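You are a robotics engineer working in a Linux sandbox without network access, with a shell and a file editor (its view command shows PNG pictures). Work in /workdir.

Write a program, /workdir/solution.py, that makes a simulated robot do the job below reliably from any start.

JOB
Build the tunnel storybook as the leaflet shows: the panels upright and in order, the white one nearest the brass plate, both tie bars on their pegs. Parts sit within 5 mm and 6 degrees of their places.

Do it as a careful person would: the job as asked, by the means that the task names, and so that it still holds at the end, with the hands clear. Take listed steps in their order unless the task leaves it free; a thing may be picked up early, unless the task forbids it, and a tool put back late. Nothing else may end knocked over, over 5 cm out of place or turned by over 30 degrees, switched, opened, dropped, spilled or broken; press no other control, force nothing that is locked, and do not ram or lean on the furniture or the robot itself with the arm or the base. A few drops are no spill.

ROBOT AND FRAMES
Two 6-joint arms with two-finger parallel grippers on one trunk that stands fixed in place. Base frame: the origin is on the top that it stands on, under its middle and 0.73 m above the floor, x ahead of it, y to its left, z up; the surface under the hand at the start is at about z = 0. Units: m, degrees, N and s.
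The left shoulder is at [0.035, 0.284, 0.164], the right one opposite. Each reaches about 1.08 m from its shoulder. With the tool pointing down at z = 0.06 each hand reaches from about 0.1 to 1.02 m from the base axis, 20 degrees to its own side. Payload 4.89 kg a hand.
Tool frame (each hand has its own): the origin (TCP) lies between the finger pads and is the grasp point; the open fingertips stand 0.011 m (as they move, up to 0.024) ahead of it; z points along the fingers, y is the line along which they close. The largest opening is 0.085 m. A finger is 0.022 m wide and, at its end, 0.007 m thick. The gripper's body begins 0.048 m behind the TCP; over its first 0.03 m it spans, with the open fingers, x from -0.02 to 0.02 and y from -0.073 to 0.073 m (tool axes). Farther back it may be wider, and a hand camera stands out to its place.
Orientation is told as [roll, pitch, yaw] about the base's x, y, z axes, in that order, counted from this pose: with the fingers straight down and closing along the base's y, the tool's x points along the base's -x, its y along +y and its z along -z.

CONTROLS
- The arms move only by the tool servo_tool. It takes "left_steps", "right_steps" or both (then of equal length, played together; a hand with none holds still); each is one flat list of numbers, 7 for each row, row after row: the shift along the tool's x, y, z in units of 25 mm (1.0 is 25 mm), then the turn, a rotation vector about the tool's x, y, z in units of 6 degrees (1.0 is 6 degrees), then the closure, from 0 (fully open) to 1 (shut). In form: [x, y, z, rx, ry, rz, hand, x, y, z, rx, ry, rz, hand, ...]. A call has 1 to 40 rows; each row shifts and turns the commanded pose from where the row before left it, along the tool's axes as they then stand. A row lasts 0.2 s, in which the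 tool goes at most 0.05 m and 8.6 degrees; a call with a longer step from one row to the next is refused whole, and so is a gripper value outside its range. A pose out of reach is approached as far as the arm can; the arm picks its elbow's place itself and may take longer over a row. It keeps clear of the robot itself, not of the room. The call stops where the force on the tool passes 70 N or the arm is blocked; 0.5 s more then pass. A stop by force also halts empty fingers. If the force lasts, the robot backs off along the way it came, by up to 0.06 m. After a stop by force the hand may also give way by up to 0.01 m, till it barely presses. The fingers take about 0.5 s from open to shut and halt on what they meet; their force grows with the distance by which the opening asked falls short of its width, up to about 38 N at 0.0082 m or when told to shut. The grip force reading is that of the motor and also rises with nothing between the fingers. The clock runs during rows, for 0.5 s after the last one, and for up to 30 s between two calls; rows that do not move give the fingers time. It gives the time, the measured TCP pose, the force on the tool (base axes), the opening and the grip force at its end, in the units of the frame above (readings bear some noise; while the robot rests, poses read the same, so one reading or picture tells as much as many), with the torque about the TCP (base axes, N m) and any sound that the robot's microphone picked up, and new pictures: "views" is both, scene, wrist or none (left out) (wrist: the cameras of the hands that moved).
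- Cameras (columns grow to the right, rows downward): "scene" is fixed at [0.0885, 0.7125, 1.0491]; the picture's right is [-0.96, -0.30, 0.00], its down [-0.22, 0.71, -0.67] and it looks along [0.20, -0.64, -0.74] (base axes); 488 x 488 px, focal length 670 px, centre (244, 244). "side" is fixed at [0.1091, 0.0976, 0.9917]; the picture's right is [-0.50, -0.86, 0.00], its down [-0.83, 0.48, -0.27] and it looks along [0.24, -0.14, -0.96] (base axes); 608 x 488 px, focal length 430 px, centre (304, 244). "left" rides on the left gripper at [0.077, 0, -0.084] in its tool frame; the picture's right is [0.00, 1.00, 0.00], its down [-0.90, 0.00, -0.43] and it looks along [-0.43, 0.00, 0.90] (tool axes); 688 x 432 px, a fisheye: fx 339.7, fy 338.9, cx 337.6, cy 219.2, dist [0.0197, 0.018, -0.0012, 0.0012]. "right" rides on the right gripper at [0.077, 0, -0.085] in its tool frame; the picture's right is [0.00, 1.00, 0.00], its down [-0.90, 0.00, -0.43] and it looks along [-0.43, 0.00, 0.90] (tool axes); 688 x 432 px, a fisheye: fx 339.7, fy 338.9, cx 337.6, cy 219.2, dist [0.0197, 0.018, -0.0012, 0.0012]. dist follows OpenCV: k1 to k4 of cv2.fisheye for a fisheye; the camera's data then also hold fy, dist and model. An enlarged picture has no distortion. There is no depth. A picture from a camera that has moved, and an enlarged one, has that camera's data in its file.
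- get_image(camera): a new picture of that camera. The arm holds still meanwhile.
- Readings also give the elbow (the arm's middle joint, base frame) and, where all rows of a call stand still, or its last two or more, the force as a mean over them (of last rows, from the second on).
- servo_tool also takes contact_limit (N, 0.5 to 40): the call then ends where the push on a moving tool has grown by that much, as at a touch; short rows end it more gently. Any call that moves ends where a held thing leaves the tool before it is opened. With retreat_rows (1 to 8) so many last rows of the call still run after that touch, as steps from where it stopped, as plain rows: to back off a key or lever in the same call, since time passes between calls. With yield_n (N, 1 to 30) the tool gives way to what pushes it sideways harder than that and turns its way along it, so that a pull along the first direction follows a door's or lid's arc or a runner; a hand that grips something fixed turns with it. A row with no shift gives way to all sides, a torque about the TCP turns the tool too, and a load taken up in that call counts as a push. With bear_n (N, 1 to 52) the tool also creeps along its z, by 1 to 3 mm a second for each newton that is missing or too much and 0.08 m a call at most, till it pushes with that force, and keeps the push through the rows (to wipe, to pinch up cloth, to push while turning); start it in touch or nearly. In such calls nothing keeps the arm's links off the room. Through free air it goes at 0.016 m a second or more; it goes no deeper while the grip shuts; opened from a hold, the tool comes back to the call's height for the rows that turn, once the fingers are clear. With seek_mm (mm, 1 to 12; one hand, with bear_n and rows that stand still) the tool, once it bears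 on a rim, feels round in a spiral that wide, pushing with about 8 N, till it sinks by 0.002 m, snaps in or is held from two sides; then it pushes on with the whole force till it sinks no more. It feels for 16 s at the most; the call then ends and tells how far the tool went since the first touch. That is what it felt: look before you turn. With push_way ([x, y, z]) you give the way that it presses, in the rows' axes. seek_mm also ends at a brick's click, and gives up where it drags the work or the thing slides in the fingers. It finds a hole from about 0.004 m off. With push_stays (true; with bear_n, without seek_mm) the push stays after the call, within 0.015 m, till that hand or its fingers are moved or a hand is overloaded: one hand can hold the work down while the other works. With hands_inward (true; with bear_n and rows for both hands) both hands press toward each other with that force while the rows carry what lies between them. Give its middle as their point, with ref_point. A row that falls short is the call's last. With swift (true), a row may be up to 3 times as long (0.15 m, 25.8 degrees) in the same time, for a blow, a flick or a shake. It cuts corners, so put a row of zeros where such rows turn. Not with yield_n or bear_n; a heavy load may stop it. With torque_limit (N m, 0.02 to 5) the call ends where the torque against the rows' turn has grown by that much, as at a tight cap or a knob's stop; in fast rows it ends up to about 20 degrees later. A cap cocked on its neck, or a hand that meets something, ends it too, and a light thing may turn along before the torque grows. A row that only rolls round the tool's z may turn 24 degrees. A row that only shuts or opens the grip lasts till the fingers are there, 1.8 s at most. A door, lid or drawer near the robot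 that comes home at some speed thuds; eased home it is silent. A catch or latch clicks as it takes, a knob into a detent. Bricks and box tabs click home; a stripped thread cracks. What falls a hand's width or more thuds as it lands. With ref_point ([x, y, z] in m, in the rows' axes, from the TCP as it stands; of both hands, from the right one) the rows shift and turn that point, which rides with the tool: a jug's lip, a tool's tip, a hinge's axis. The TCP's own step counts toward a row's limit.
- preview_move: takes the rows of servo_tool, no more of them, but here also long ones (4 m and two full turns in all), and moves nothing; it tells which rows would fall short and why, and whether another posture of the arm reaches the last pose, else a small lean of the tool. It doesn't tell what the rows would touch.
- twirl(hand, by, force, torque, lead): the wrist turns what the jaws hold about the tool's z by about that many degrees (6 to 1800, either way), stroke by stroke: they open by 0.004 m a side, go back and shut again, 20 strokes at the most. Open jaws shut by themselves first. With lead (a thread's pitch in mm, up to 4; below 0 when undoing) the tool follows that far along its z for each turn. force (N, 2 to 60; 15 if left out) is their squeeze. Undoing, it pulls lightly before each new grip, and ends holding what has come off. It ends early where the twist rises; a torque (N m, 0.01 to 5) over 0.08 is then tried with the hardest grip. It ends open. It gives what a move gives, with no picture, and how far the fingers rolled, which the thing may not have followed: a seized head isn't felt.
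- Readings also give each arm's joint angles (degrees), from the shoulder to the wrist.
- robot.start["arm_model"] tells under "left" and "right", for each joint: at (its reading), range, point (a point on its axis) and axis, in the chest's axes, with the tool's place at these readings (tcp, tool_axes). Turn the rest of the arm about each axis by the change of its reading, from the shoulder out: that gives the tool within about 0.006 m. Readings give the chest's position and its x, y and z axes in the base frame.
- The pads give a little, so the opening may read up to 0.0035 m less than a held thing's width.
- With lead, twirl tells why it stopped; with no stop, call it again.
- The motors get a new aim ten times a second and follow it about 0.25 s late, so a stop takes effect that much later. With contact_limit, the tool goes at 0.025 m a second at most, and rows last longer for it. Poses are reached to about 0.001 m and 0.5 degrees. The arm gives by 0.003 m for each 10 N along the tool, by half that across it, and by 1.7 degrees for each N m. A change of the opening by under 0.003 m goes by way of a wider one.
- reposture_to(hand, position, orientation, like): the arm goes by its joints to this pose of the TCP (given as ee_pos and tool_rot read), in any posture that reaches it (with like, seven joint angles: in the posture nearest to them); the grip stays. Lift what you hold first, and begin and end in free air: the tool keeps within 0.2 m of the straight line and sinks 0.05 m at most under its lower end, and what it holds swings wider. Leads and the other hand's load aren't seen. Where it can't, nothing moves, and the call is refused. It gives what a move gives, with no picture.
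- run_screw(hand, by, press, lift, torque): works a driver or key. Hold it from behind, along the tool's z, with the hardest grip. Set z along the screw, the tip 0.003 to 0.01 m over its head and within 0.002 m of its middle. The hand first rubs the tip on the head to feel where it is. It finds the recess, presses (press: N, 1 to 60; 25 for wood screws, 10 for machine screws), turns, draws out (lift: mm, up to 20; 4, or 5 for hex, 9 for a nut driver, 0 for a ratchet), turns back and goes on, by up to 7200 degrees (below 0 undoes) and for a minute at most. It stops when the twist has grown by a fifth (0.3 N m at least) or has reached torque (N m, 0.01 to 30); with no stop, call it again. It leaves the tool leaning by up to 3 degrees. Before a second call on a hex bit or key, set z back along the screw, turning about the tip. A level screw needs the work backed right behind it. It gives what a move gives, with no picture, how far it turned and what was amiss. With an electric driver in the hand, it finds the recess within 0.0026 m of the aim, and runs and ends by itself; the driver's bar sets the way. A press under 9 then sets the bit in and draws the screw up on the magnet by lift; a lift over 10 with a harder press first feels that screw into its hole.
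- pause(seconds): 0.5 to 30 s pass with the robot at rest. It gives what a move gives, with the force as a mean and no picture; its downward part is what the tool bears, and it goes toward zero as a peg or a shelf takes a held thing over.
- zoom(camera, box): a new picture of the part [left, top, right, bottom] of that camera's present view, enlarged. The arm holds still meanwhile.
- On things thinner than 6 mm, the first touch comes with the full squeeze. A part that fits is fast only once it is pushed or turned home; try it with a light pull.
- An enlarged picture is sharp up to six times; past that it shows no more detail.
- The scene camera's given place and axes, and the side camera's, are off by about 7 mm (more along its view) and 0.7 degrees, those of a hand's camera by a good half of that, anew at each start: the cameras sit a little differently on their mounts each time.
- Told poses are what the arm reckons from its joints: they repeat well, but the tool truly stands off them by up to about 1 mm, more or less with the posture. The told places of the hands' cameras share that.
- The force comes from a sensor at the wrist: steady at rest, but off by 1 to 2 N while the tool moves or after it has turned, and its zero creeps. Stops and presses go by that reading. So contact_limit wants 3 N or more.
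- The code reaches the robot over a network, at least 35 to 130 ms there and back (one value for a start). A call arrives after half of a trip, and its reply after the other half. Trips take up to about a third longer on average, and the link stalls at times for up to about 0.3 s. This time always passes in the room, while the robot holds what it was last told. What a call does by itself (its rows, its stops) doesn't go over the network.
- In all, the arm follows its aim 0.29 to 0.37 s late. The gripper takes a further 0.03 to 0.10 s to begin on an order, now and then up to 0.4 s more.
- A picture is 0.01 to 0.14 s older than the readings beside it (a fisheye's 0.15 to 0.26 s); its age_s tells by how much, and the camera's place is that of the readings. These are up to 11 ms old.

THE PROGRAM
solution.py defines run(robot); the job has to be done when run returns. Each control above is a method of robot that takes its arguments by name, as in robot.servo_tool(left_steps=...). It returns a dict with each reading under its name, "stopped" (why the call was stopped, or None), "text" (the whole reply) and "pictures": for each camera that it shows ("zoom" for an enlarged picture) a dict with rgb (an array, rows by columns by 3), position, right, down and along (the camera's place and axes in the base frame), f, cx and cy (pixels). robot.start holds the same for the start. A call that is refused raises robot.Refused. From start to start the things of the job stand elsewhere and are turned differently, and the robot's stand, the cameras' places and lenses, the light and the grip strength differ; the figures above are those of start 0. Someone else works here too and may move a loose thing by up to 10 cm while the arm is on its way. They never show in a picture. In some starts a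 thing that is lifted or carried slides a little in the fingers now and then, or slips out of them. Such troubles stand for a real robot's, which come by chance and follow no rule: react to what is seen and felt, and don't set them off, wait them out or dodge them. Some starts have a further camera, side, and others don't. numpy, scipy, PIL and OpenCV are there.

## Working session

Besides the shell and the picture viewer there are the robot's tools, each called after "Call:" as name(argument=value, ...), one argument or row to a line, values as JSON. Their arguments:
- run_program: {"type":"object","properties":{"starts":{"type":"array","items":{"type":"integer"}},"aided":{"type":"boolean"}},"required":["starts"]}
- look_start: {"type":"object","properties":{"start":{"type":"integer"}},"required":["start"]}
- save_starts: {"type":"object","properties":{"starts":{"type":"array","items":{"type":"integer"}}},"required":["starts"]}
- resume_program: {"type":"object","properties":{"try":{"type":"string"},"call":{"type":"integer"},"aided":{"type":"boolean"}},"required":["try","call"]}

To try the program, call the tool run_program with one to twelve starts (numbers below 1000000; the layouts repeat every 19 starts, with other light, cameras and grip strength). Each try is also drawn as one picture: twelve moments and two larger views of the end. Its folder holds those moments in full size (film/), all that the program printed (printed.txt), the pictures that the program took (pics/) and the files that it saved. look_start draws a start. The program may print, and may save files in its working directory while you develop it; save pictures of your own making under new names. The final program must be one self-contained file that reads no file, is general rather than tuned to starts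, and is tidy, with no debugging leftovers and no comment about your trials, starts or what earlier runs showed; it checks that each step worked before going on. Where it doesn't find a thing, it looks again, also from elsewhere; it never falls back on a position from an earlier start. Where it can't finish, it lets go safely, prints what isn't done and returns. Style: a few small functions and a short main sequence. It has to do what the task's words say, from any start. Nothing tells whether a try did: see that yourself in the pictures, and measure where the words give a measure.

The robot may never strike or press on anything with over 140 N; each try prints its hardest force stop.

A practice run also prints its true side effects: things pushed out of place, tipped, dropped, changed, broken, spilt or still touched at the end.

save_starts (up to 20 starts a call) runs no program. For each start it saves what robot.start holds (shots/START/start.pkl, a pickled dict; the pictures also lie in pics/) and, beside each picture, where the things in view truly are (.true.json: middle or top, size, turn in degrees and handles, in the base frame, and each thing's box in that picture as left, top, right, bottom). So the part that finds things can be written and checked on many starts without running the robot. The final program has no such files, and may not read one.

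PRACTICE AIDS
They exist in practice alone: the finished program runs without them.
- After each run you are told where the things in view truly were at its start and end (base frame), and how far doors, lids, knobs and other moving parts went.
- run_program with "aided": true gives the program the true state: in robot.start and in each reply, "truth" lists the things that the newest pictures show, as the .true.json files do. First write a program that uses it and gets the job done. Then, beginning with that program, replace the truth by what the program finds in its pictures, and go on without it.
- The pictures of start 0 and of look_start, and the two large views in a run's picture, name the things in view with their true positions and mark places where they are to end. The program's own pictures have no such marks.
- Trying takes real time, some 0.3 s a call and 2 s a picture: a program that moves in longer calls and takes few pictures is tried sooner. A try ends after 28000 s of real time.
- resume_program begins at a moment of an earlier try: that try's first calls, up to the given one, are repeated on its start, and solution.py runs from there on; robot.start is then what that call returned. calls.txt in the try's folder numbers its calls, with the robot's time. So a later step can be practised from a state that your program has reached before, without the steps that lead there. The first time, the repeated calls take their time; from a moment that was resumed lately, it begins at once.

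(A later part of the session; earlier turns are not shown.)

View /workdir/a.png

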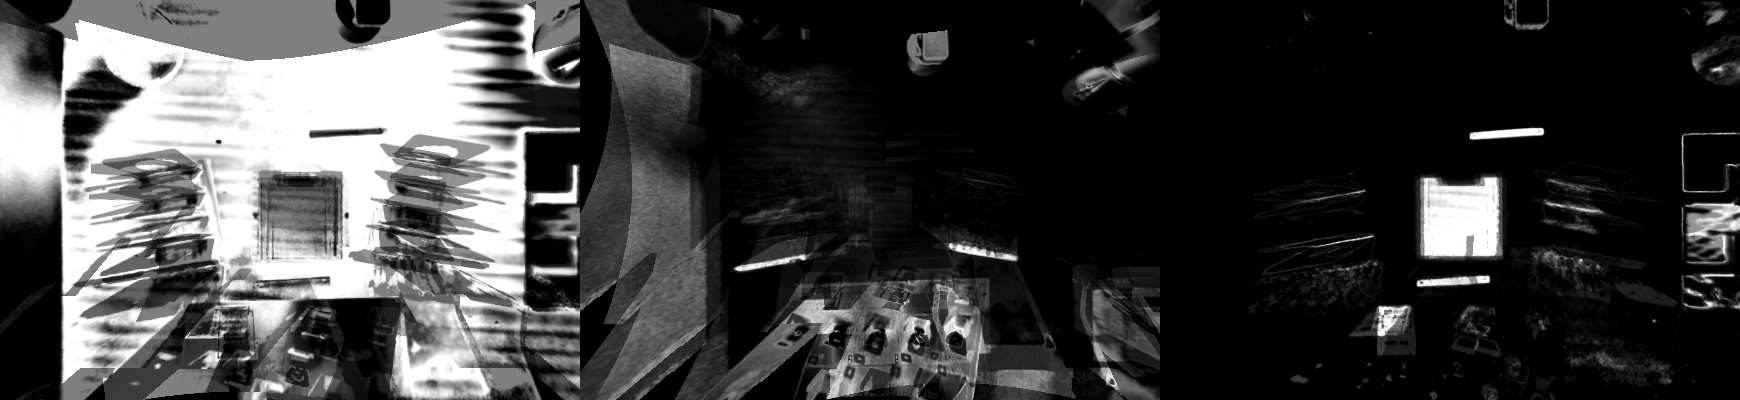

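```bash
cd /workdir && wc -l src/* && cmp solution.py old/final_v7.py && cat t109.py
```

```text
  149 src/a_head.py
  208 src/b_vision.py
  127 src/c_arm.py
  143 src/d_job.py
  266 src/e_build.py
   28 src/f_main.py
    5 src/y_test.py
   97 src/z_debug.py
 1023 total
import json,glob,pickle,sys,cv2,numpy as np
from solution import *
def load(run,n):
    f=glob.glob(f'runs/{run}/pics/{n}_*.json')[0]; d=json.load(open(f)); d['rgb']=cv2.imread(f[:-4]+'png')[...,::-1].copy(); return d
class R: start=pickle.load(open(glob.glob('shots/*/start.pkl')[0],'rb'))
job=Job(R); pics=[job.eye.develop(load('067_start109',n),[]) for n in ('007','010','014','017','021')]
print(job.eye.table_hue)
job.plinth.pose=shift(.39,-.112,.032); job.leaflet=find_leaflet(job,pics); print('leaflet',job.leaflet[:3,3],turn_of(job.leaflet))
find_parts(job,pics)
for p in job.parts: print(p.name,[(np.round(g[:2,3],3).tolist(),round(turn_of(g)[2])) for g in p.guesses])
ims=[plan_view(pics,c,h) for c,h in (('table',0),('black',.114),('brown',.008))]
cv2.imwrite('a.png',np.uint8(np.clip(np.hstack(ims),0,1)*255))
```

```bash
cd /workdir && cat src/a_head.py src/b_vision.py src/c_arm.py
```

```text
"""Builds the tunnel storybook with the left arm, guided by its hand camera and its force sensor."""
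import itertools
from collections import namedtuple

import cv2
import numpy as np
from numpy.linalg import inv, norm
from scipy.optimize import least_squares
from scipy.spatial.transform import Rotation

MM = 0.001


class Trouble(Exception):
    """A step did not work."""


# ---------------------------------------------------------------- poses (4 x 4 matrices; metres and degrees)

def shift(x=0.0, y=0.0, z=0.0):
    pose = np.eye(4)
    pose[:3, 3] = x, y, z
    return pose


def turn(x=0.0, y=0.0, z=0.0):
    pose = np.eye(4)
    pose[:3, :3] = cv2.Rodrigues(np.radians([x, y, z]))[0]
    return pose


def frame(position, axes):
    return shift(*position) @ turn(*turn_of(np.transpose(axes)))


def turn_of(pose):
    return Rotation.from_matrix(pose[:3, :3]).as_rotvec(degrees=True)


def nudge(six):
    """A small change of pose: a shift in mm and a turn in degrees."""
    return shift(*np.multiply(six[:3], MM)) @ turn(*six[3:])


def difference(pose, other):
    """The nudge that leads from one pose to the other."""
    change = inv(pose) @ other
    return np.r_[change[:3, 3] / MM, turn_of(change)]


def apply(pose, points):
    return np.asarray(points) @ pose[:3, :3].T + pose[:3, 3]


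def raised(pose, height):
    return shift(z=max(0, height - pose[2, 3])) @ pose


def level(pose):
    return shift(*pose[:3, 3]) @ turn(z=np.degrees(np.arctan2(pose[1, 0], pose[0, 0])))


def tool_at(x, y, z, pitch=0.0, yaw=0.0):
    return shift(x, y, z) @ turn(z=yaw) @ turn(y=pitch) @ DOWN


DOWN = turn(y=180)


# ---------------------------------------------------------------- the kit and the robot
# A part's frame lies in the middle of its top, with x along it, y to its front and z up.
# A shape is a list of convex pieces, each given by its corners (written in mm).

def block(xs, ys, zs):
    return np.array(list(itertools.product(xs, ys, zs)), float) * MM


def pleat(x):
    corners = np.vstack([block((x - 6.6, x + 6.6), [2.4], (-94, -6)), block((x - 4, x + 4), [2.4], [0]),
                         block((x - 2.9, x + 2.9), [11.6], (-94, -6)), block((x - 1.6, x + 1.6), [10.6], [0])])
    return np.clip(corners, [-71 * MM, -1, -1], [71 * MM, 1, 1])


def ring(x, radius, z):
    return np.array([[x + radius * np.cos(a), radius * np.sin(a), z] for a in np.arange(10) * np.pi / 5]) * MM


def peg(x):
    return np.vstack([ring(x, 2.5, 0), ring(x, 2.5, 9), ring(x, 1, 14)])


def fingers(opening):
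    """The fingers' shape in the tool's frame, at an opening in mm."""
    gap, back = opening / 2, 13 * (opening / 85) ** 3
    sections = [(11.5, gap, gap + 8, 12, 24), (11.5, gap, gap + 14, -20, 12), (20, gap + 2.5, gap + 27, -35, -20),
                (20, gap + 2.5, gap / 2 + 48, -50, -35), (20, gap / 2 + 5, gap / 4 + 64, -80, -50)]
    return [block((-x, x), (side * inner, side * outer), (root - back, tip - back))
            for side in (-1, 1) for x, inner, outer, root, tip in sections]


WRIST = [block((-45, 45), (-45, 45), (-160, -80)), block((45, 105), (-45, 45), (-130, -72))]
TRUNK = [block((-51, 51), (-51, 51), (0, 60)), block((-51, 75), (-27, 27), (60, 108)),
         block((-18, 18), (-18, 18), (108, 900))]
PLINTH_TOP = [block((-78, 78), (-78, 78), [0])]
SLOTS = [block((-71.35, 71.35), (y - 2.47, y + 2.47), [0]) for y in (-63.25, 63.25)]
BRASS_PLATE = block(range(-71, -64, 2), range(-25, 26, 5), [0])

# In mm: the size; how high the top is where the part is laid out; where the fingertips go (y, z); the opening of the
# fingers as they come and as they let go; how far the part goes in; how much higher the hand may stop with it home.
Kind = namedtuple('Kind', 'shape length width height top grip opening release entry slack', defaults=[None] * 5)
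PLINTH = Kind(PLINTH_TOP + SLOTS, 156, 156, 26, top=32)
SIDE = Kind([block((-71, 71), (-2.4, 2.4), (-112, 0)), block((-69.5, 69.5), (-1.4, 1.4), (-114, -112)),
             *map(pleat, (-67, *range(-51, 52, 17), 67)), peg(-65), peg(65)],
            142, 14, 114, top=119, grip=(4.6, -26), opening=38, release=26, entry=20, slack=4)
PANEL = Kind([np.vstack([block((-55.5, 55.5), (-1.15, 1.15), (-92, 0)),
                         block((-59.3, 59.3), (-1.15, 1.15), (-87, -5))]),
              block((-55.5, 55.5), (-1.15, 1.15), [0])],
             118, 2.3, 92, top=97, grip=(0, -22), opening=22, release=6, entry=94, slack=26)
BAR = Kind([block((-74, 74), (-7, 7), (-10, 0)), block((-74, 74), (-7, 7), [0]),
            ring(-63.25, 3.3, 0), ring(63.25, 3.3, 0)],
           148, 14, 10, top=10, grip=(0, -9.5), opening=28, release=22, entry=14, slack=3.5)
BAR_ON_EDGE = [block((-74, 74), (-5, 5), (-10, 4)), block((-74, 74), (-5, 5), [4])]
LEAFLET = [block((-280, 280), (-100, 0), (0, 300))]  # from the middle of its foot, along its sloping face
LEAFLET_SLOPE = 27

LEAFLET_ORDER = ['orange', 'red', 'blue', 'pink', 'teal', 'yellow', 'green', 'white']  # back to front

# Each paint's hue as (log red/green, log blue/green), less that of the table.
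HUES = {'orange': (0.4, -0.58), 'red': (0.83, 0.16), 'blue': (-0.36, 0.8), 'pink': (0.44, 0.5),
        'teal': (-0.78, 0.2), 'yellow': (0.0, -0.75), 'green': (-0.7, -0.19), 'white': (-0.1, 0.19),
        'black': (-0.16, 0.32)}


class Part:
    """A part of the kit: `place` is where it belongs in the plinth's frame, `pose` where it was last seen."""

    def __init__(self, name, kind, colour, place=None):
        self.name, self.kind, self.colour, self.place = name, kind, colour, place
        self.pose, self.guesses, self.built = None, [], False


def leaflet_parts():
    """The parts in the order of the leaflet's steps. The plinth's x points away from its brass plate."""
    return ([Part(name + ' side', SIDE, 'black', nudge([0, y, 94, 0, 0, yaw]))
             for name, y, yaw in (('left', 63.25, 180), ('right', -63.25, 0))]
            + [Part(colour + ' panel', PANEL, colour, nudge([59.5 - 17 * groove, 0, 92, 0, 0, 90]))
               for groove, colour in enumerate(LEAFLET_ORDER)]
            + [Part(name + ' tie bar', BAR, 'brown', nudge([x, 0, 104, 0, 0, 90]))
               for name, x in (('back', 65), ('front', -65))])


# ---------------------------------------------------------------- pictures

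def sample(image, pixels):
    """The image's values at an array of pixel positions."""
    at = pixels.reshape(len(pixels), -1, 2).astype(np.float32)
    values = cv2.remap(image, at, None, cv2.INTER_LINEAR, borderMode=cv2.BORDER_REPLICATE)
    return values.reshape(pixels.shape[:-1] + image.shape[2:])


def span(reach, step):
    return np.arange(-reach, reach + step / 2, step)


def ramp(value, zero, one):
    return np.clip((value - zero) / (one - zero), 0, 1)


def told_pose(data):
    return frame(data['position'], [data['right'], data['down'], data['along']])


def project(data, camera, points):
    """The pixels at which a camera with this lens data and this pose sees the points."""
    local = apply(inv(camera), points)
    scale = 1 / np.maximum(local[..., 2:], MM)
    if data.get('model') == 'fisheye':
        radius = np.maximum(norm(local[..., :2], axis=-1, keepdims=True), 1e-9)
        angle = np.arctan2(radius, local[..., 2:])
        scale = angle * np.polyval([*data['dist'][::-1], 1], angle ** 2) / radius
    return local[..., :2] * scale * [data['f'], data.get('fy', data['f'])] + [data['cx'] - 0.5, data['cy'] - 0.5]


def hidden(viewpoint, points, things):
    """Which points lie behind a piece of these (shape, pose) pairs."""
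    behind = np.zeros(points.shape[:-1], bool)
    for shape, pose in things:
        origin = apply(inv(pose), viewpoint)
        slopes = np.float32(1 / np.moveaxis(apply(inv(pose), points) - origin + 1e-12, -1, 0))
        for piece in shape:
            ends = np.float32([piece.min(axis=0), piece.max(axis=0)] - origin)
            first, second = (np.einsum('i,i...->i...', end, slopes) for end in ends)
            enter, leave = np.minimum(first, second).max(axis=0), np.maximum(first, second).min(axis=0)
            behind |= (enter < leave) & (enter > 0) & (enter < 0.995)
    return behind


def hue_and_light(rgb):
    logs = np.log(cv2.GaussianBlur(np.float32(rgb), (0, 0), 0.7) + 8)
    return logs[..., ::2] - logs[..., 1:2], logs.mean(axis=2)


class Picture:
    """A picture with its camera's pose and what stands in its view; hue and light are relative to the table's."""

    def __init__(self, data, camera, table_hue, things):
        self.data, self.camera, self.things = data, camera, things
        hue, light = hue_and_light(data['rgb'])
        self.hue = hue - np.float32(table_hue)
        self.light = light - np.average(light, weights=(self.likeness('table') + 0.001) * np.exp(2 * light))
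        self.tone = np.dstack([self.hue, 0.6 * self.light])

    def project(self, points):
        return project(self.data, self.camera, points)

    def shows(self, points):
        pixels = self.project(points)
        inside = np.all((pixels > 3) & (pixels < np.array(self.light.shape[::-1]) - 4), axis=-1)
        return inside & ~hidden(self.camera[:3, 3], points, self.things)

    def likeness(self, colour):
        """For each pixel, from 0 to 1, how much it looks like that colour."""
        strength = norm(self.hue, axis=2)
        if colour == 'table':
            return ramp(strength, 0.2, 0.1)
        if colour == 'brown':
            redness = self.hue @ np.float32([0.85, 0.53])
            return ramp(redness, 0.02, 0.07) * ramp(redness, 0.3, 0.2) * ramp(strength, 0.45, 0.3)
        paint = np.float32(HUES[colour])
        along = self.hue @ paint / (paint @ paint)
        aside = self.hue @ np.float32([-paint[1], paint[0]]) / norm(paint)
        alike = ramp(along, 0.1, 0.6) * np.exp(-(aside / (0.05 + 0.15 * strength)) ** 2)
        if colour == 'white':
            alike *= ramp(self.light, -0.7, -0.3) * ramp(along, 2.2, 1.6)
        if colour == 'black':
            alike *= ramp(self.light, 0.1, -0.25) * ramp(along, 1.7, 1.3)
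        return alike


# ---------------------------------------------------------------- finding things in a plan of the table

CELL = 2 * MM
PLAN = np.stack(np.meshgrid(np.arange(-0.04, 0.76, CELL), np.arange(-0.72, 0.44, CELL), [0.0], indexing='ij'),
                axis=-1)[:, :, 0]


def plan_view(pictures, colour, height):
    """Where the pictures agree that something of this colour lies at this height."""
    points = PLAN + [0, 0, height]
    total, count = 0, 0
    for picture in pictures:
        shown = picture.shows(points)
        total = total + shown * np.log(sample(picture.likeness(colour), picture.project(points)) + 0.1)
        count = count + shown
    return np.float32((np.exp(total / np.maximum(count, 1)) - 0.1) * np.minimum(count / min(2, len(pictures)), 1))


def patch_mean(plan, length, width, yaw):
    """The plan's mean over a turned rectangle (sizes in mm) around each cell."""
    reach = int(np.hypot(length / 2, width / 2) * MM / CELL) + 2
    x, y = np.mgrid[-reach:reach + 1, -reach:reach + 1] * CELL / MM
    cos, sin = np.cos(np.radians(yaw)), np.sin(np.radians(yaw))
    kernel = (ramp(abs(x * cos + y * sin), length / 2 + 1, length / 2 - 1)
              * ramp(abs(y * cos - x * sin), width / 2 + 1, width / 2 - 1))
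    return cv2.filter2D(plan, -1, np.float32(kernel / kernel.sum()), borderType=cv2.BORDER_CONSTANT)


def find_patches(plan, allowed, length, width):
    """The poses of the three rectangles that stand out most in the allowed part of the plan, best first."""
    score, heading = np.zeros_like(plan), np.zeros_like(plan)
    share = length * width / ((length + 24) * (width + 24))
    for yaw in range(0, 180, 3):
        inner, outer = patch_mean(plan, length, width, yaw), patch_mean(plan, length + 24, width + 24, yaw)
        contrast = allowed * (inner - outer) / (1 - share)
        heading[contrast > score] = yaw
        score = np.maximum(score, contrast)
    poses = []
    while len(poses) < 3 and score.max() > 0.07:
        cell = np.unravel_index(score.argmax(), score.shape)
        poses.append(shift(*PLAN[cell]) @ turn(z=heading[cell]))
        local = apply(inv(poses[-1]), PLAN)[..., :2] / MM
        score[np.all(abs(local) < [length * 0.8, width / 2 + 14], axis=-1)] = 0
    return poses


# ---------------------------------------------------------------- fitting a shape's outline to a picture

def outline(picture, shape, pose):
    """Points on the shape's visible outline and marks, in its frame, and their outward directions in the picture."""
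    rows, covered = [], np.zeros(picture.light.shape, np.uint8)
    for piece in shape:
        pixels = picture.project(apply(pose, piece))
        hull = cv2.convexHull(np.float32(pixels), returnPoints=False)[:, 0]
        solid = np.ptp(piece[:, 2]) > 0
        if solid:
            cv2.fillConvexPoly(covered, np.int32(np.clip(pixels[hull], -1e5, 1e5) * 16), 1, shift=4)
        for a, b in zip(hull, np.roll(hull, -1)):
            (right, down), length = pixels[b] - pixels[a], norm(pixels[b] - pixels[a])
            rows += [[*point, down / length, -right / length, solid]
                     for point in np.linspace(piece[a], piece[b], int(1.6 * np.sqrt(length)))[1:-1]]
    points, normals, solid = np.split(np.reshape(rows, (-1, 6)), [3, 5], axis=1)
    outside = picture.project(apply(pose, points)) + 2.5 * normals
    keep = picture.shows(apply(pose, points)) & (sample(covered, outside) * solid[:, 0] == 0)
    if keep.sum() < 15:
        raise Trouble('the camera has no view of it')
    return points[keep], normals[keep]


def nearest_edges(picture, pixels, normals, reach):
    """The clearest edge within `reach` pixels across each outline point, and a weight for its contrast."""
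    steps = np.arange(-reach - 1, reach + 1.1, 0.25)
    lines = pixels[:, None] + normals[:, None] * steps[:, None]
    tangents = normals[:, None, ::-1] * [1, -1]
    profile = np.mean([sample(picture.tone, lines + tangents * k) for k in (-1.5, 0, 1.5)], axis=0)
    contrast = norm(profile[:, 8:] - profile[:, :-8], axis=2)
    best = (contrast * (1 - 0.3 * (steps[4:-4] / reach) ** 2)).argmax(axis=1)
    weights = ramp(contrast[np.arange(len(best)), best], 0.02, 0.08)
    return pixels + normals * steps[4:-4][best, None], weights


def rough_fit(picture, shape, pose, colour, ranges, steps):
    """Searches ever more finely for the pose with the colour inside its outline and contrast across it."""
    points, normals = outline(picture, shape, pose)
    layers = np.float32(np.dstack([picture.tone, picture.likeness(colour)]))
    pixels_per_mm = picture.data['f'] * MM / norm(apply(pose, points) - picture.camera[:3, 3], axis=1, keepdims=True)

    def score(nudges, margin):
        poses = np.array([pose @ nudge(six) for six in nudges])
        pixels = picture.project(points @ poses[:, :3, :3].transpose(0, 2, 1) + poses[:, None, :3, 3])
        change = sample(layers, pixels - margin * normals) - sample(layers, pixels + margin * normals)
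        return (ramp(norm(change[..., :3], axis=2), 0.03, 0.25) + change[..., 3]).mean(axis=1) / 2

    nudges = np.array(list(itertools.product(*map(span, ranges, steps))))
    around = np.array(list(itertools.product(*map(span, np.minimum(ranges, steps), steps))))
    for scale in (1, 0.5, 0.25):
        margin = np.maximum(2, scale * pixels_per_mm)
        scores = np.concatenate([score(some, margin) for some in np.array_split(nudges, len(nudges) // 1000 + 1)])
        order = np.argsort(0.002 * norm(nudges, axis=1) - scores)
        best, nudges = nudges[order[0]], np.unique(np.vstack(nudges[order[:30], None] + around * scale / 2), axis=0)
    return pose @ nudge(best), scores[order[0]]


def fine_fit(picture, shape, pose, leeway):
    """The pose that lays the outline on the picture's edges, and the share of the outline that has an edge."""
    six = np.zeros(6)
    for reach in (7, 4, 2.5):
        points, normals = outline(picture, shape, pose @ nudge(six * leeway))

        def place(values):
            return picture.project(apply(pose @ nudge(values * leeway), points))

        def misses(values):
            return ((place(values) - edges) * normals).sum(axis=1)

        edges, weights = nearest_edges(picture, place(six), normals, reach)
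        six = least_squares(lambda values: np.r_[weights * np.tanh(misses(values) * 3 / reach), values], six).x
    return pose @ nudge(six * leeway), np.mean(weights * (abs(misses(six)) < 1.2))


# ---------------------------------------------------------------- the arm and its camera

class Arm:
    """Moves one arm. Rows are relative, so `pose` keeps track of the pose that was last commanded."""

    def __init__(self, robot, name):
        self.robot, self.name, self.reply, self.closure = robot, name, robot.start, 0.0
        self.root = np.add(robot.start['arm_model'][name]['point'][0], robot.start['chest position'])
        self.pose = self.measured()

    def measured(self):
        roll, pitch, yaw = self.reply[self.name + '_tool_rot']
        return shift(*self.reply[self.name + '_ee_pos']) @ turn(z=yaw) @ turn(y=pitch) @ turn(x=roll) @ DOWN

    def opening(self):
        return self.reply[self.name + '_gripper_width'] / MM

    def holds(self):
        return self.closure == 1 and self.opening() > 1

    def posture(self, pose):
        """The first joint's angle, how far the arm stretches and how far the last joint turns."""
        wrist, offset = apply(pose, [0, 0, -0.242]) - self.root, np.copysign(0.134, self.root[1])
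        bearing = np.arctan2(wrist[1], wrist[0]) + np.arcsin(np.clip(offset / norm(wrist[:2]), -1, 1))
        across = np.array([-np.sin(bearing), np.cos(bearing), 0])
        link = np.cross(pose[:3, 2], across)
        link /= norm(link)
        twist = np.arccos(np.clip(-pose[:3, 0] @ link, -1, 1))
        return np.degrees(bearing), norm(wrist - 0.1 * link + offset * across), np.degrees(twist)

    def numbers(self, pose):
        """Position, lean and yaw, with the yaw counted so that no path crosses the last joint's stop."""
        axis = np.cross([0, 0, -1], pose[:3, 2])
        lean = axis * np.degrees(np.arctan2(norm(axis), -pose[2, 2])) / max(norm(axis), 1e-9)
        yaw, bearing = turn_of(turn(*-lean) @ pose @ DOWN)[2], self.posture(pose)[0]
        return np.r_[pose[:3, 3], lean[:2], (yaw - bearing + 180) % 360 - 180 + bearing]

    def path(self, goals, step, swing):
        poses = [self.pose]
        for goal in goals:
            a, b = self.numbers(poses[-1]), self.numbers(goal)
            count = int(max(norm(b[:3] - a[:3]) / step, norm(b[3:] - a[3:]) / swing)) + 1
            poses += [shift(*q[:3]) @ turn(*q[3:5]) @ turn(z=q[5]) @ DOWN for q in np.linspace(a, b, count + 1)[1:]]
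        return poses

    def rows(self, poses):
        rows = [[*difference(a, b) / [25, 25, 25, 6, 6, 6], self.closure] for a, b in zip(poses, poses[1:])]
        return {self.name + '_steps': np.ravel(rows).tolist()}

    def reaches(self, *goals):
        if any(stretch > 0.805 or twist > 168 for _, stretch, twist in map(self.posture, goals)):
            return False
        return 'every row is in reach' in self.robot.preview_move(**self.rows(self.path(goals, 0.15, 30)))['text']

    def play(self, poses, **options):
        """Goes through the poses; returns why the arm stopped early, or None."""
        for first in range(0, len(poses) - 1, 40):
            self.reply = self.robot.servo_tool(**self.rows(poses[first:first + 41]), **options)
            if self.reply['stopped']:
                break
        self.pose = self.measured() if self.reply['stopped'] else poses[-1]
        return self.reply['stopped']

    def move(self, *goals, opening=None, step=0.04):
        if opening is not None:
            self.closure = 1 - opening / 85
        if self.play(self.path([*goals, goals[-1], goals[-1]], step, 7.5)):
            raise Trouble(self.reply['stopped'])
        miss = difference(self.pose, self.measured())
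        self.pose = self.pose @ nudge(miss * (1 if norm(miss) > 2.5 else 0.25))

    def touch(self, goal, force):
        """Creeps to the goal; returns whether something stopped the hand on the way."""
        return bool(self.play(self.path([goal], 0.0025, 3), contact_limit=force))

    def drag(self, goal):
        """Bears down lightly while the hand goes to above the goal."""
        self.play(self.path([shift(*(goal - self.pose)[:2, 3]) @ self.pose] * 6, 0.001, 3), bear_n=5)
        self.pose = self.measured()

    def feel_round(self):
        """Bears down lightly and circles; returns whether what the hand holds sank in, and goes back if it did not."""
        start = self.measured()
        self.play([self.pose] * 3, bear_n=4, seek_mm=5, push_way=(-self.pose[2, :3]).tolist())
        self.pose = self.measured()
        depth = start[2, 3] - self.pose[2, 3]
        if depth < 6 * MM:
            self.move(shift(z=-depth) @ start)
        return depth >= 6 * MM

    def open_to(self, opening):
        self.move(self.pose, opening=opening)


class Eye:
    """The hand's camera; `fix` corrects its told pose."""

    def __init__(self, robot, arm):
        self.robot, self.arm, self.lens = robot, arm, robot.start['pictures'][arm.name]
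        self.mount = inv(arm.pose) @ told_pose(self.lens)
        self.fix, self.table_hue = np.eye(4), None

    def develop(self, data, things):
        if self.table_hue is None:
            table = project(data, told_pose(data), PLAN[100:280:3, 200:460:3])
            self.table_hue = np.median(sample(hue_and_light(data['rgb'])[0], table), axis=(0, 1))
        tool = told_pose(data) @ inv(self.mount)
        return Picture(data, told_pose(data) @ self.fix, self.table_hue,
                       [(fingers(self.arm.opening() - 3), tool), *things])

    def tool_in(self, picture):
        return picture.camera @ inv(self.mount @ self.fix)

    def wide(self):
        return self.develop(self.robot.get_image(camera=self.arm.name)['pictures'][self.arm.name], [])

    def close_up(self, points, things=()):
        pixels = project(self.lens, self.arm.pose @ self.mount @ self.fix, points)
        box = np.clip([pixels.min(axis=0) - 35, pixels.max(axis=0) + 35], 0, self.lens['rgb'].shape[1::-1])
        reply = self.robot.zoom(camera=self.arm.name, box=box.astype(int).ravel().tolist())
        return self.develop(reply['pictures']['zoom'], things)

    def aimed_at(self, point, distance, pitch, yaw):
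        """The tool's pose from which the camera sees the point just above the fingertips."""
        return tool_at(*point, pitch, yaw) @ shift(*-apply(self.mount, [0, -0.15 * distance, distance]))
```

```bash
cd /workdir && cat src/d_job.py
```

```text
# ---------------------------------------------------------------- finding the plinth and the parts

OVERVIEWS = [(0.44, 0.15, 0.40, 15), (0.30, 0.02, 0.36, 5), (0.34, -0.12, 0.36, 28), (0.30, -0.25, 0.32, 10),
             (0.48, -0.12, 0.33, 15)]  # x, y, z, pitch
CLEAR_HEIGHT = 0.165  # what is carried passes over the book and the racks at this height


class Job:
    """The arm, its camera and what is known of the table."""

    def __init__(self, robot):
        self.arm, self.other_arm = Arm(robot, 'left'), Arm(robot, 'right')
        self.eye = Eye(robot, self.arm)
        self.plinth, self.parts = Part('plinth', PLINTH, 'brown'), leaflet_parts()
        self.leaflet, self.pictures = None, []

    def goal(self, part):
        return self.plinth.pose @ part.place

    def around(self, part):
        """The (shape, pose) pairs of all known things but this part."""
        others = [other for other in [self.plinth, *self.parts] if other is not part and other.pose is not None]
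        return ([(LEAFLET, self.leaflet)] + [([piece], np.eye(4)) for piece in TRUNK]
                + [(other.kind.shape, other.pose) for other in others])


def make_room(job):
    job.arm.move(raised(job.arm.pose, 0.40), tool_at(*OVERVIEWS[0]))
    job.other_arm.move(raised(job.other_arm.pose, 0.42), tool_at(0.42, -0.22, 0.6), tool_at(0.18, -0.115, 0.69, 0, 20))


def overview(job, yaw=0):
    pictures = []
    job.arm.open_to(85)
    for view in OVERVIEWS:
        if job.arm.reaches(tool_at(*view) @ turn(z=yaw)):
            job.arm.move(tool_at(*view) @ turn(z=yaw))
            pictures.append(job.eye.wide())
    return pictures


def footprint(part, margin):
    local = apply(inv(part.pose), PLAN)[..., :2] / MM
    return np.all(abs(local) < np.divide([part.kind.length, part.kind.width], 2) + margin, axis=-1)


def candidates(job, part, pictures):
    """Where the overview suggests that the part is, likeliest first, with its front toward the robot."""
    kind, allowed = part.kind, True
    plan = plan_view(pictures, part.colour, (kind.top - min(kind.height / 5, 5)) * MM)
    if part is not job.plinth:
        before_leaflet = apply(inv(job.leaflet), PLAN)[..., 1] > 0.01
        allowed = before_leaflet & footprint(job.plinth, 305) & ~footprint(job.plinth, 12)
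    for other in job.parts:
        if other is not part and other.pose is not None:
            if other.colour == part.colour:
                plan *= ~footprint(other, 8)
            elif kind is BAR:
                allowed &= ~footprint(other, 25)
    poses = find_patches(plan, allowed, kind.length, max(kind.width, 4))
    return [raised(pose, kind.top * MM) for pose in poses]


def fit_plinth(picture, pose):
    pose, _ = rough_fit(picture, PLINTH_TOP, pose, 'brown', [15, 15, 0, 0, 0, 4], [1.5, 1.5, 1, 1, 1, 1])
    pose = max((pose @ turn(z=yaw) for yaw in (0, 90, 180, 270)),
               key=lambda turned: sample(picture.light, picture.project(apply(turned, BRASS_PLATE))).mean())
    pose, _ = rough_fit(picture, PLINTH.shape, pose, 'brown', [6, 6, 9, 0, 0, 1], [1.5, 1.5, 3, 1, 1, 1])
    return fine_fit(picture, PLINTH.shape, pose, [5, 5, 5, 2, 2, 2])


def calibrate(job, guess):
    """Fits the camera's mounting error and the plinth's pose to views of the plinth from several sides."""
    eye, sights = job.eye, []
    for pitch, yaw, aside in ((25, 0, 50), (20, 80, 40), (0, 80, -40), (0, 0, -50), (0, 0, 50), (0, -90, 50),
                              (0, -90, -50), (25, -90, -40)):
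        job.arm.move(eye.aimed_at(guess[:3, 3], 0.27, pitch, yaw) @ shift(y=aside * MM))
        picture = eye.close_up(apply(guess, PLINTH_TOP[0]))
        pose, share = fit_plinth(picture, guess)
        if share > 0.5:
            sights.append((picture.camera, inv(picture.camera) @ pose))
            guess = shift(*pose[:2, 3], guess[2, 3]) @ turn(z=turn_of(pose)[2])

    def unpack(values):
        return nudge(values[:6]), guess @ nudge([*values[6:9], 0, 0, values[9]])

    def misses(values):
        fix, plinth = unpack(values)
        seen = [difference(plinth, camera @ fix @ pose) / [0.3, 0.3, 0.4, 0.25, 0.25, 0.1] for camera, pose in sights]
        return np.r_[np.ravel(seen), values / [4, 4, 4, 0.4, 0.4, 0.4, 20, 20, 1, 5]]

    if len(sights) >= 6:
        eye.fix, job.plinth.pose = unpack(least_squares(misses, np.zeros(10), loss='soft_l1').x)


def find_leaflet(job, pictures):
    """The leaflet's foot is the long straight edge behind the plinth at which the table's colour ends."""
    table = plan_view(pictures, 'table', 0)
    offset = PLAN - job.plinth.pose[:3, 3]
    behind = (offset[..., 0] > 0.1) & (abs(offset[..., 1]) < 0.25)
    feet = find_patches(np.roll(table, 2, axis=0) - np.roll(table, -2, axis=0), behind, 420, 6)
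    return feet[0] @ turn(x=LEAFLET_SLOPE) if feet else None


def find_parts(job, pictures):
    job.pictures = pictures
    loose = [part for part in job.parts if not part.built]
    for part in loose:
        part.pose = None
    for part in loose:
        part.guesses = candidates(job, part, pictures)
        part.pose = part.guesses[0] if part.guesses else None


def survey(job):
    """Finds the plinth, the leaflet and the parts, looking again with the hand turned if need be."""
    for yaw in (0, 45, -45):
        pictures = overview(job, yaw)
        for guess in candidates(job, job.plinth, pictures)[:1]:
            calibrate(job, guess)
        for picture in pictures:
            picture.camera = told_pose(picture.data) @ job.eye.fix
        if job.plinth.pose is not None:
            job.leaflet = find_leaflet(job, pictures)
        if job.leaflet is not None:
            return find_parts(job, pictures)
    raise Trouble('the plinth and the leaflet were not found')


def free_spot(job, bar):
    """A pose for the bar on the bare table, with room all round it."""
    free = ramp(plan_view(job.pictures, 'table', 0), 0.2, 0.5)
    for arm, distance in ((job.arm, 0.26), (job.other_arm, 0.12)):
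        free *= norm(PLAN[..., :2] - arm.root[:2], axis=-1) > distance
    for other in [job.plinth, *job.parts]:
        if other is not bar and other.pose is not None:
            free *= ~footprint(other, 5 if other.kind is BAR else 35)
    room = np.array([2 * patch_mean(free, BAR.length + 12, BAR.width + 44, yaw)
                     + patch_mean(free, BAR.length + 40, BAR.width + 80, yaw) for yaw in range(0, 180, 15)])
    best, *cell = np.unravel_index(np.argmax(room - 0.1 * norm(PLAN - [0.2, 0, 0], axis=-1)), room.shape)
    return shift(*PLAN[tuple(cell)][:2], BAR.top * MM) @ turn(z=15 * best)
```

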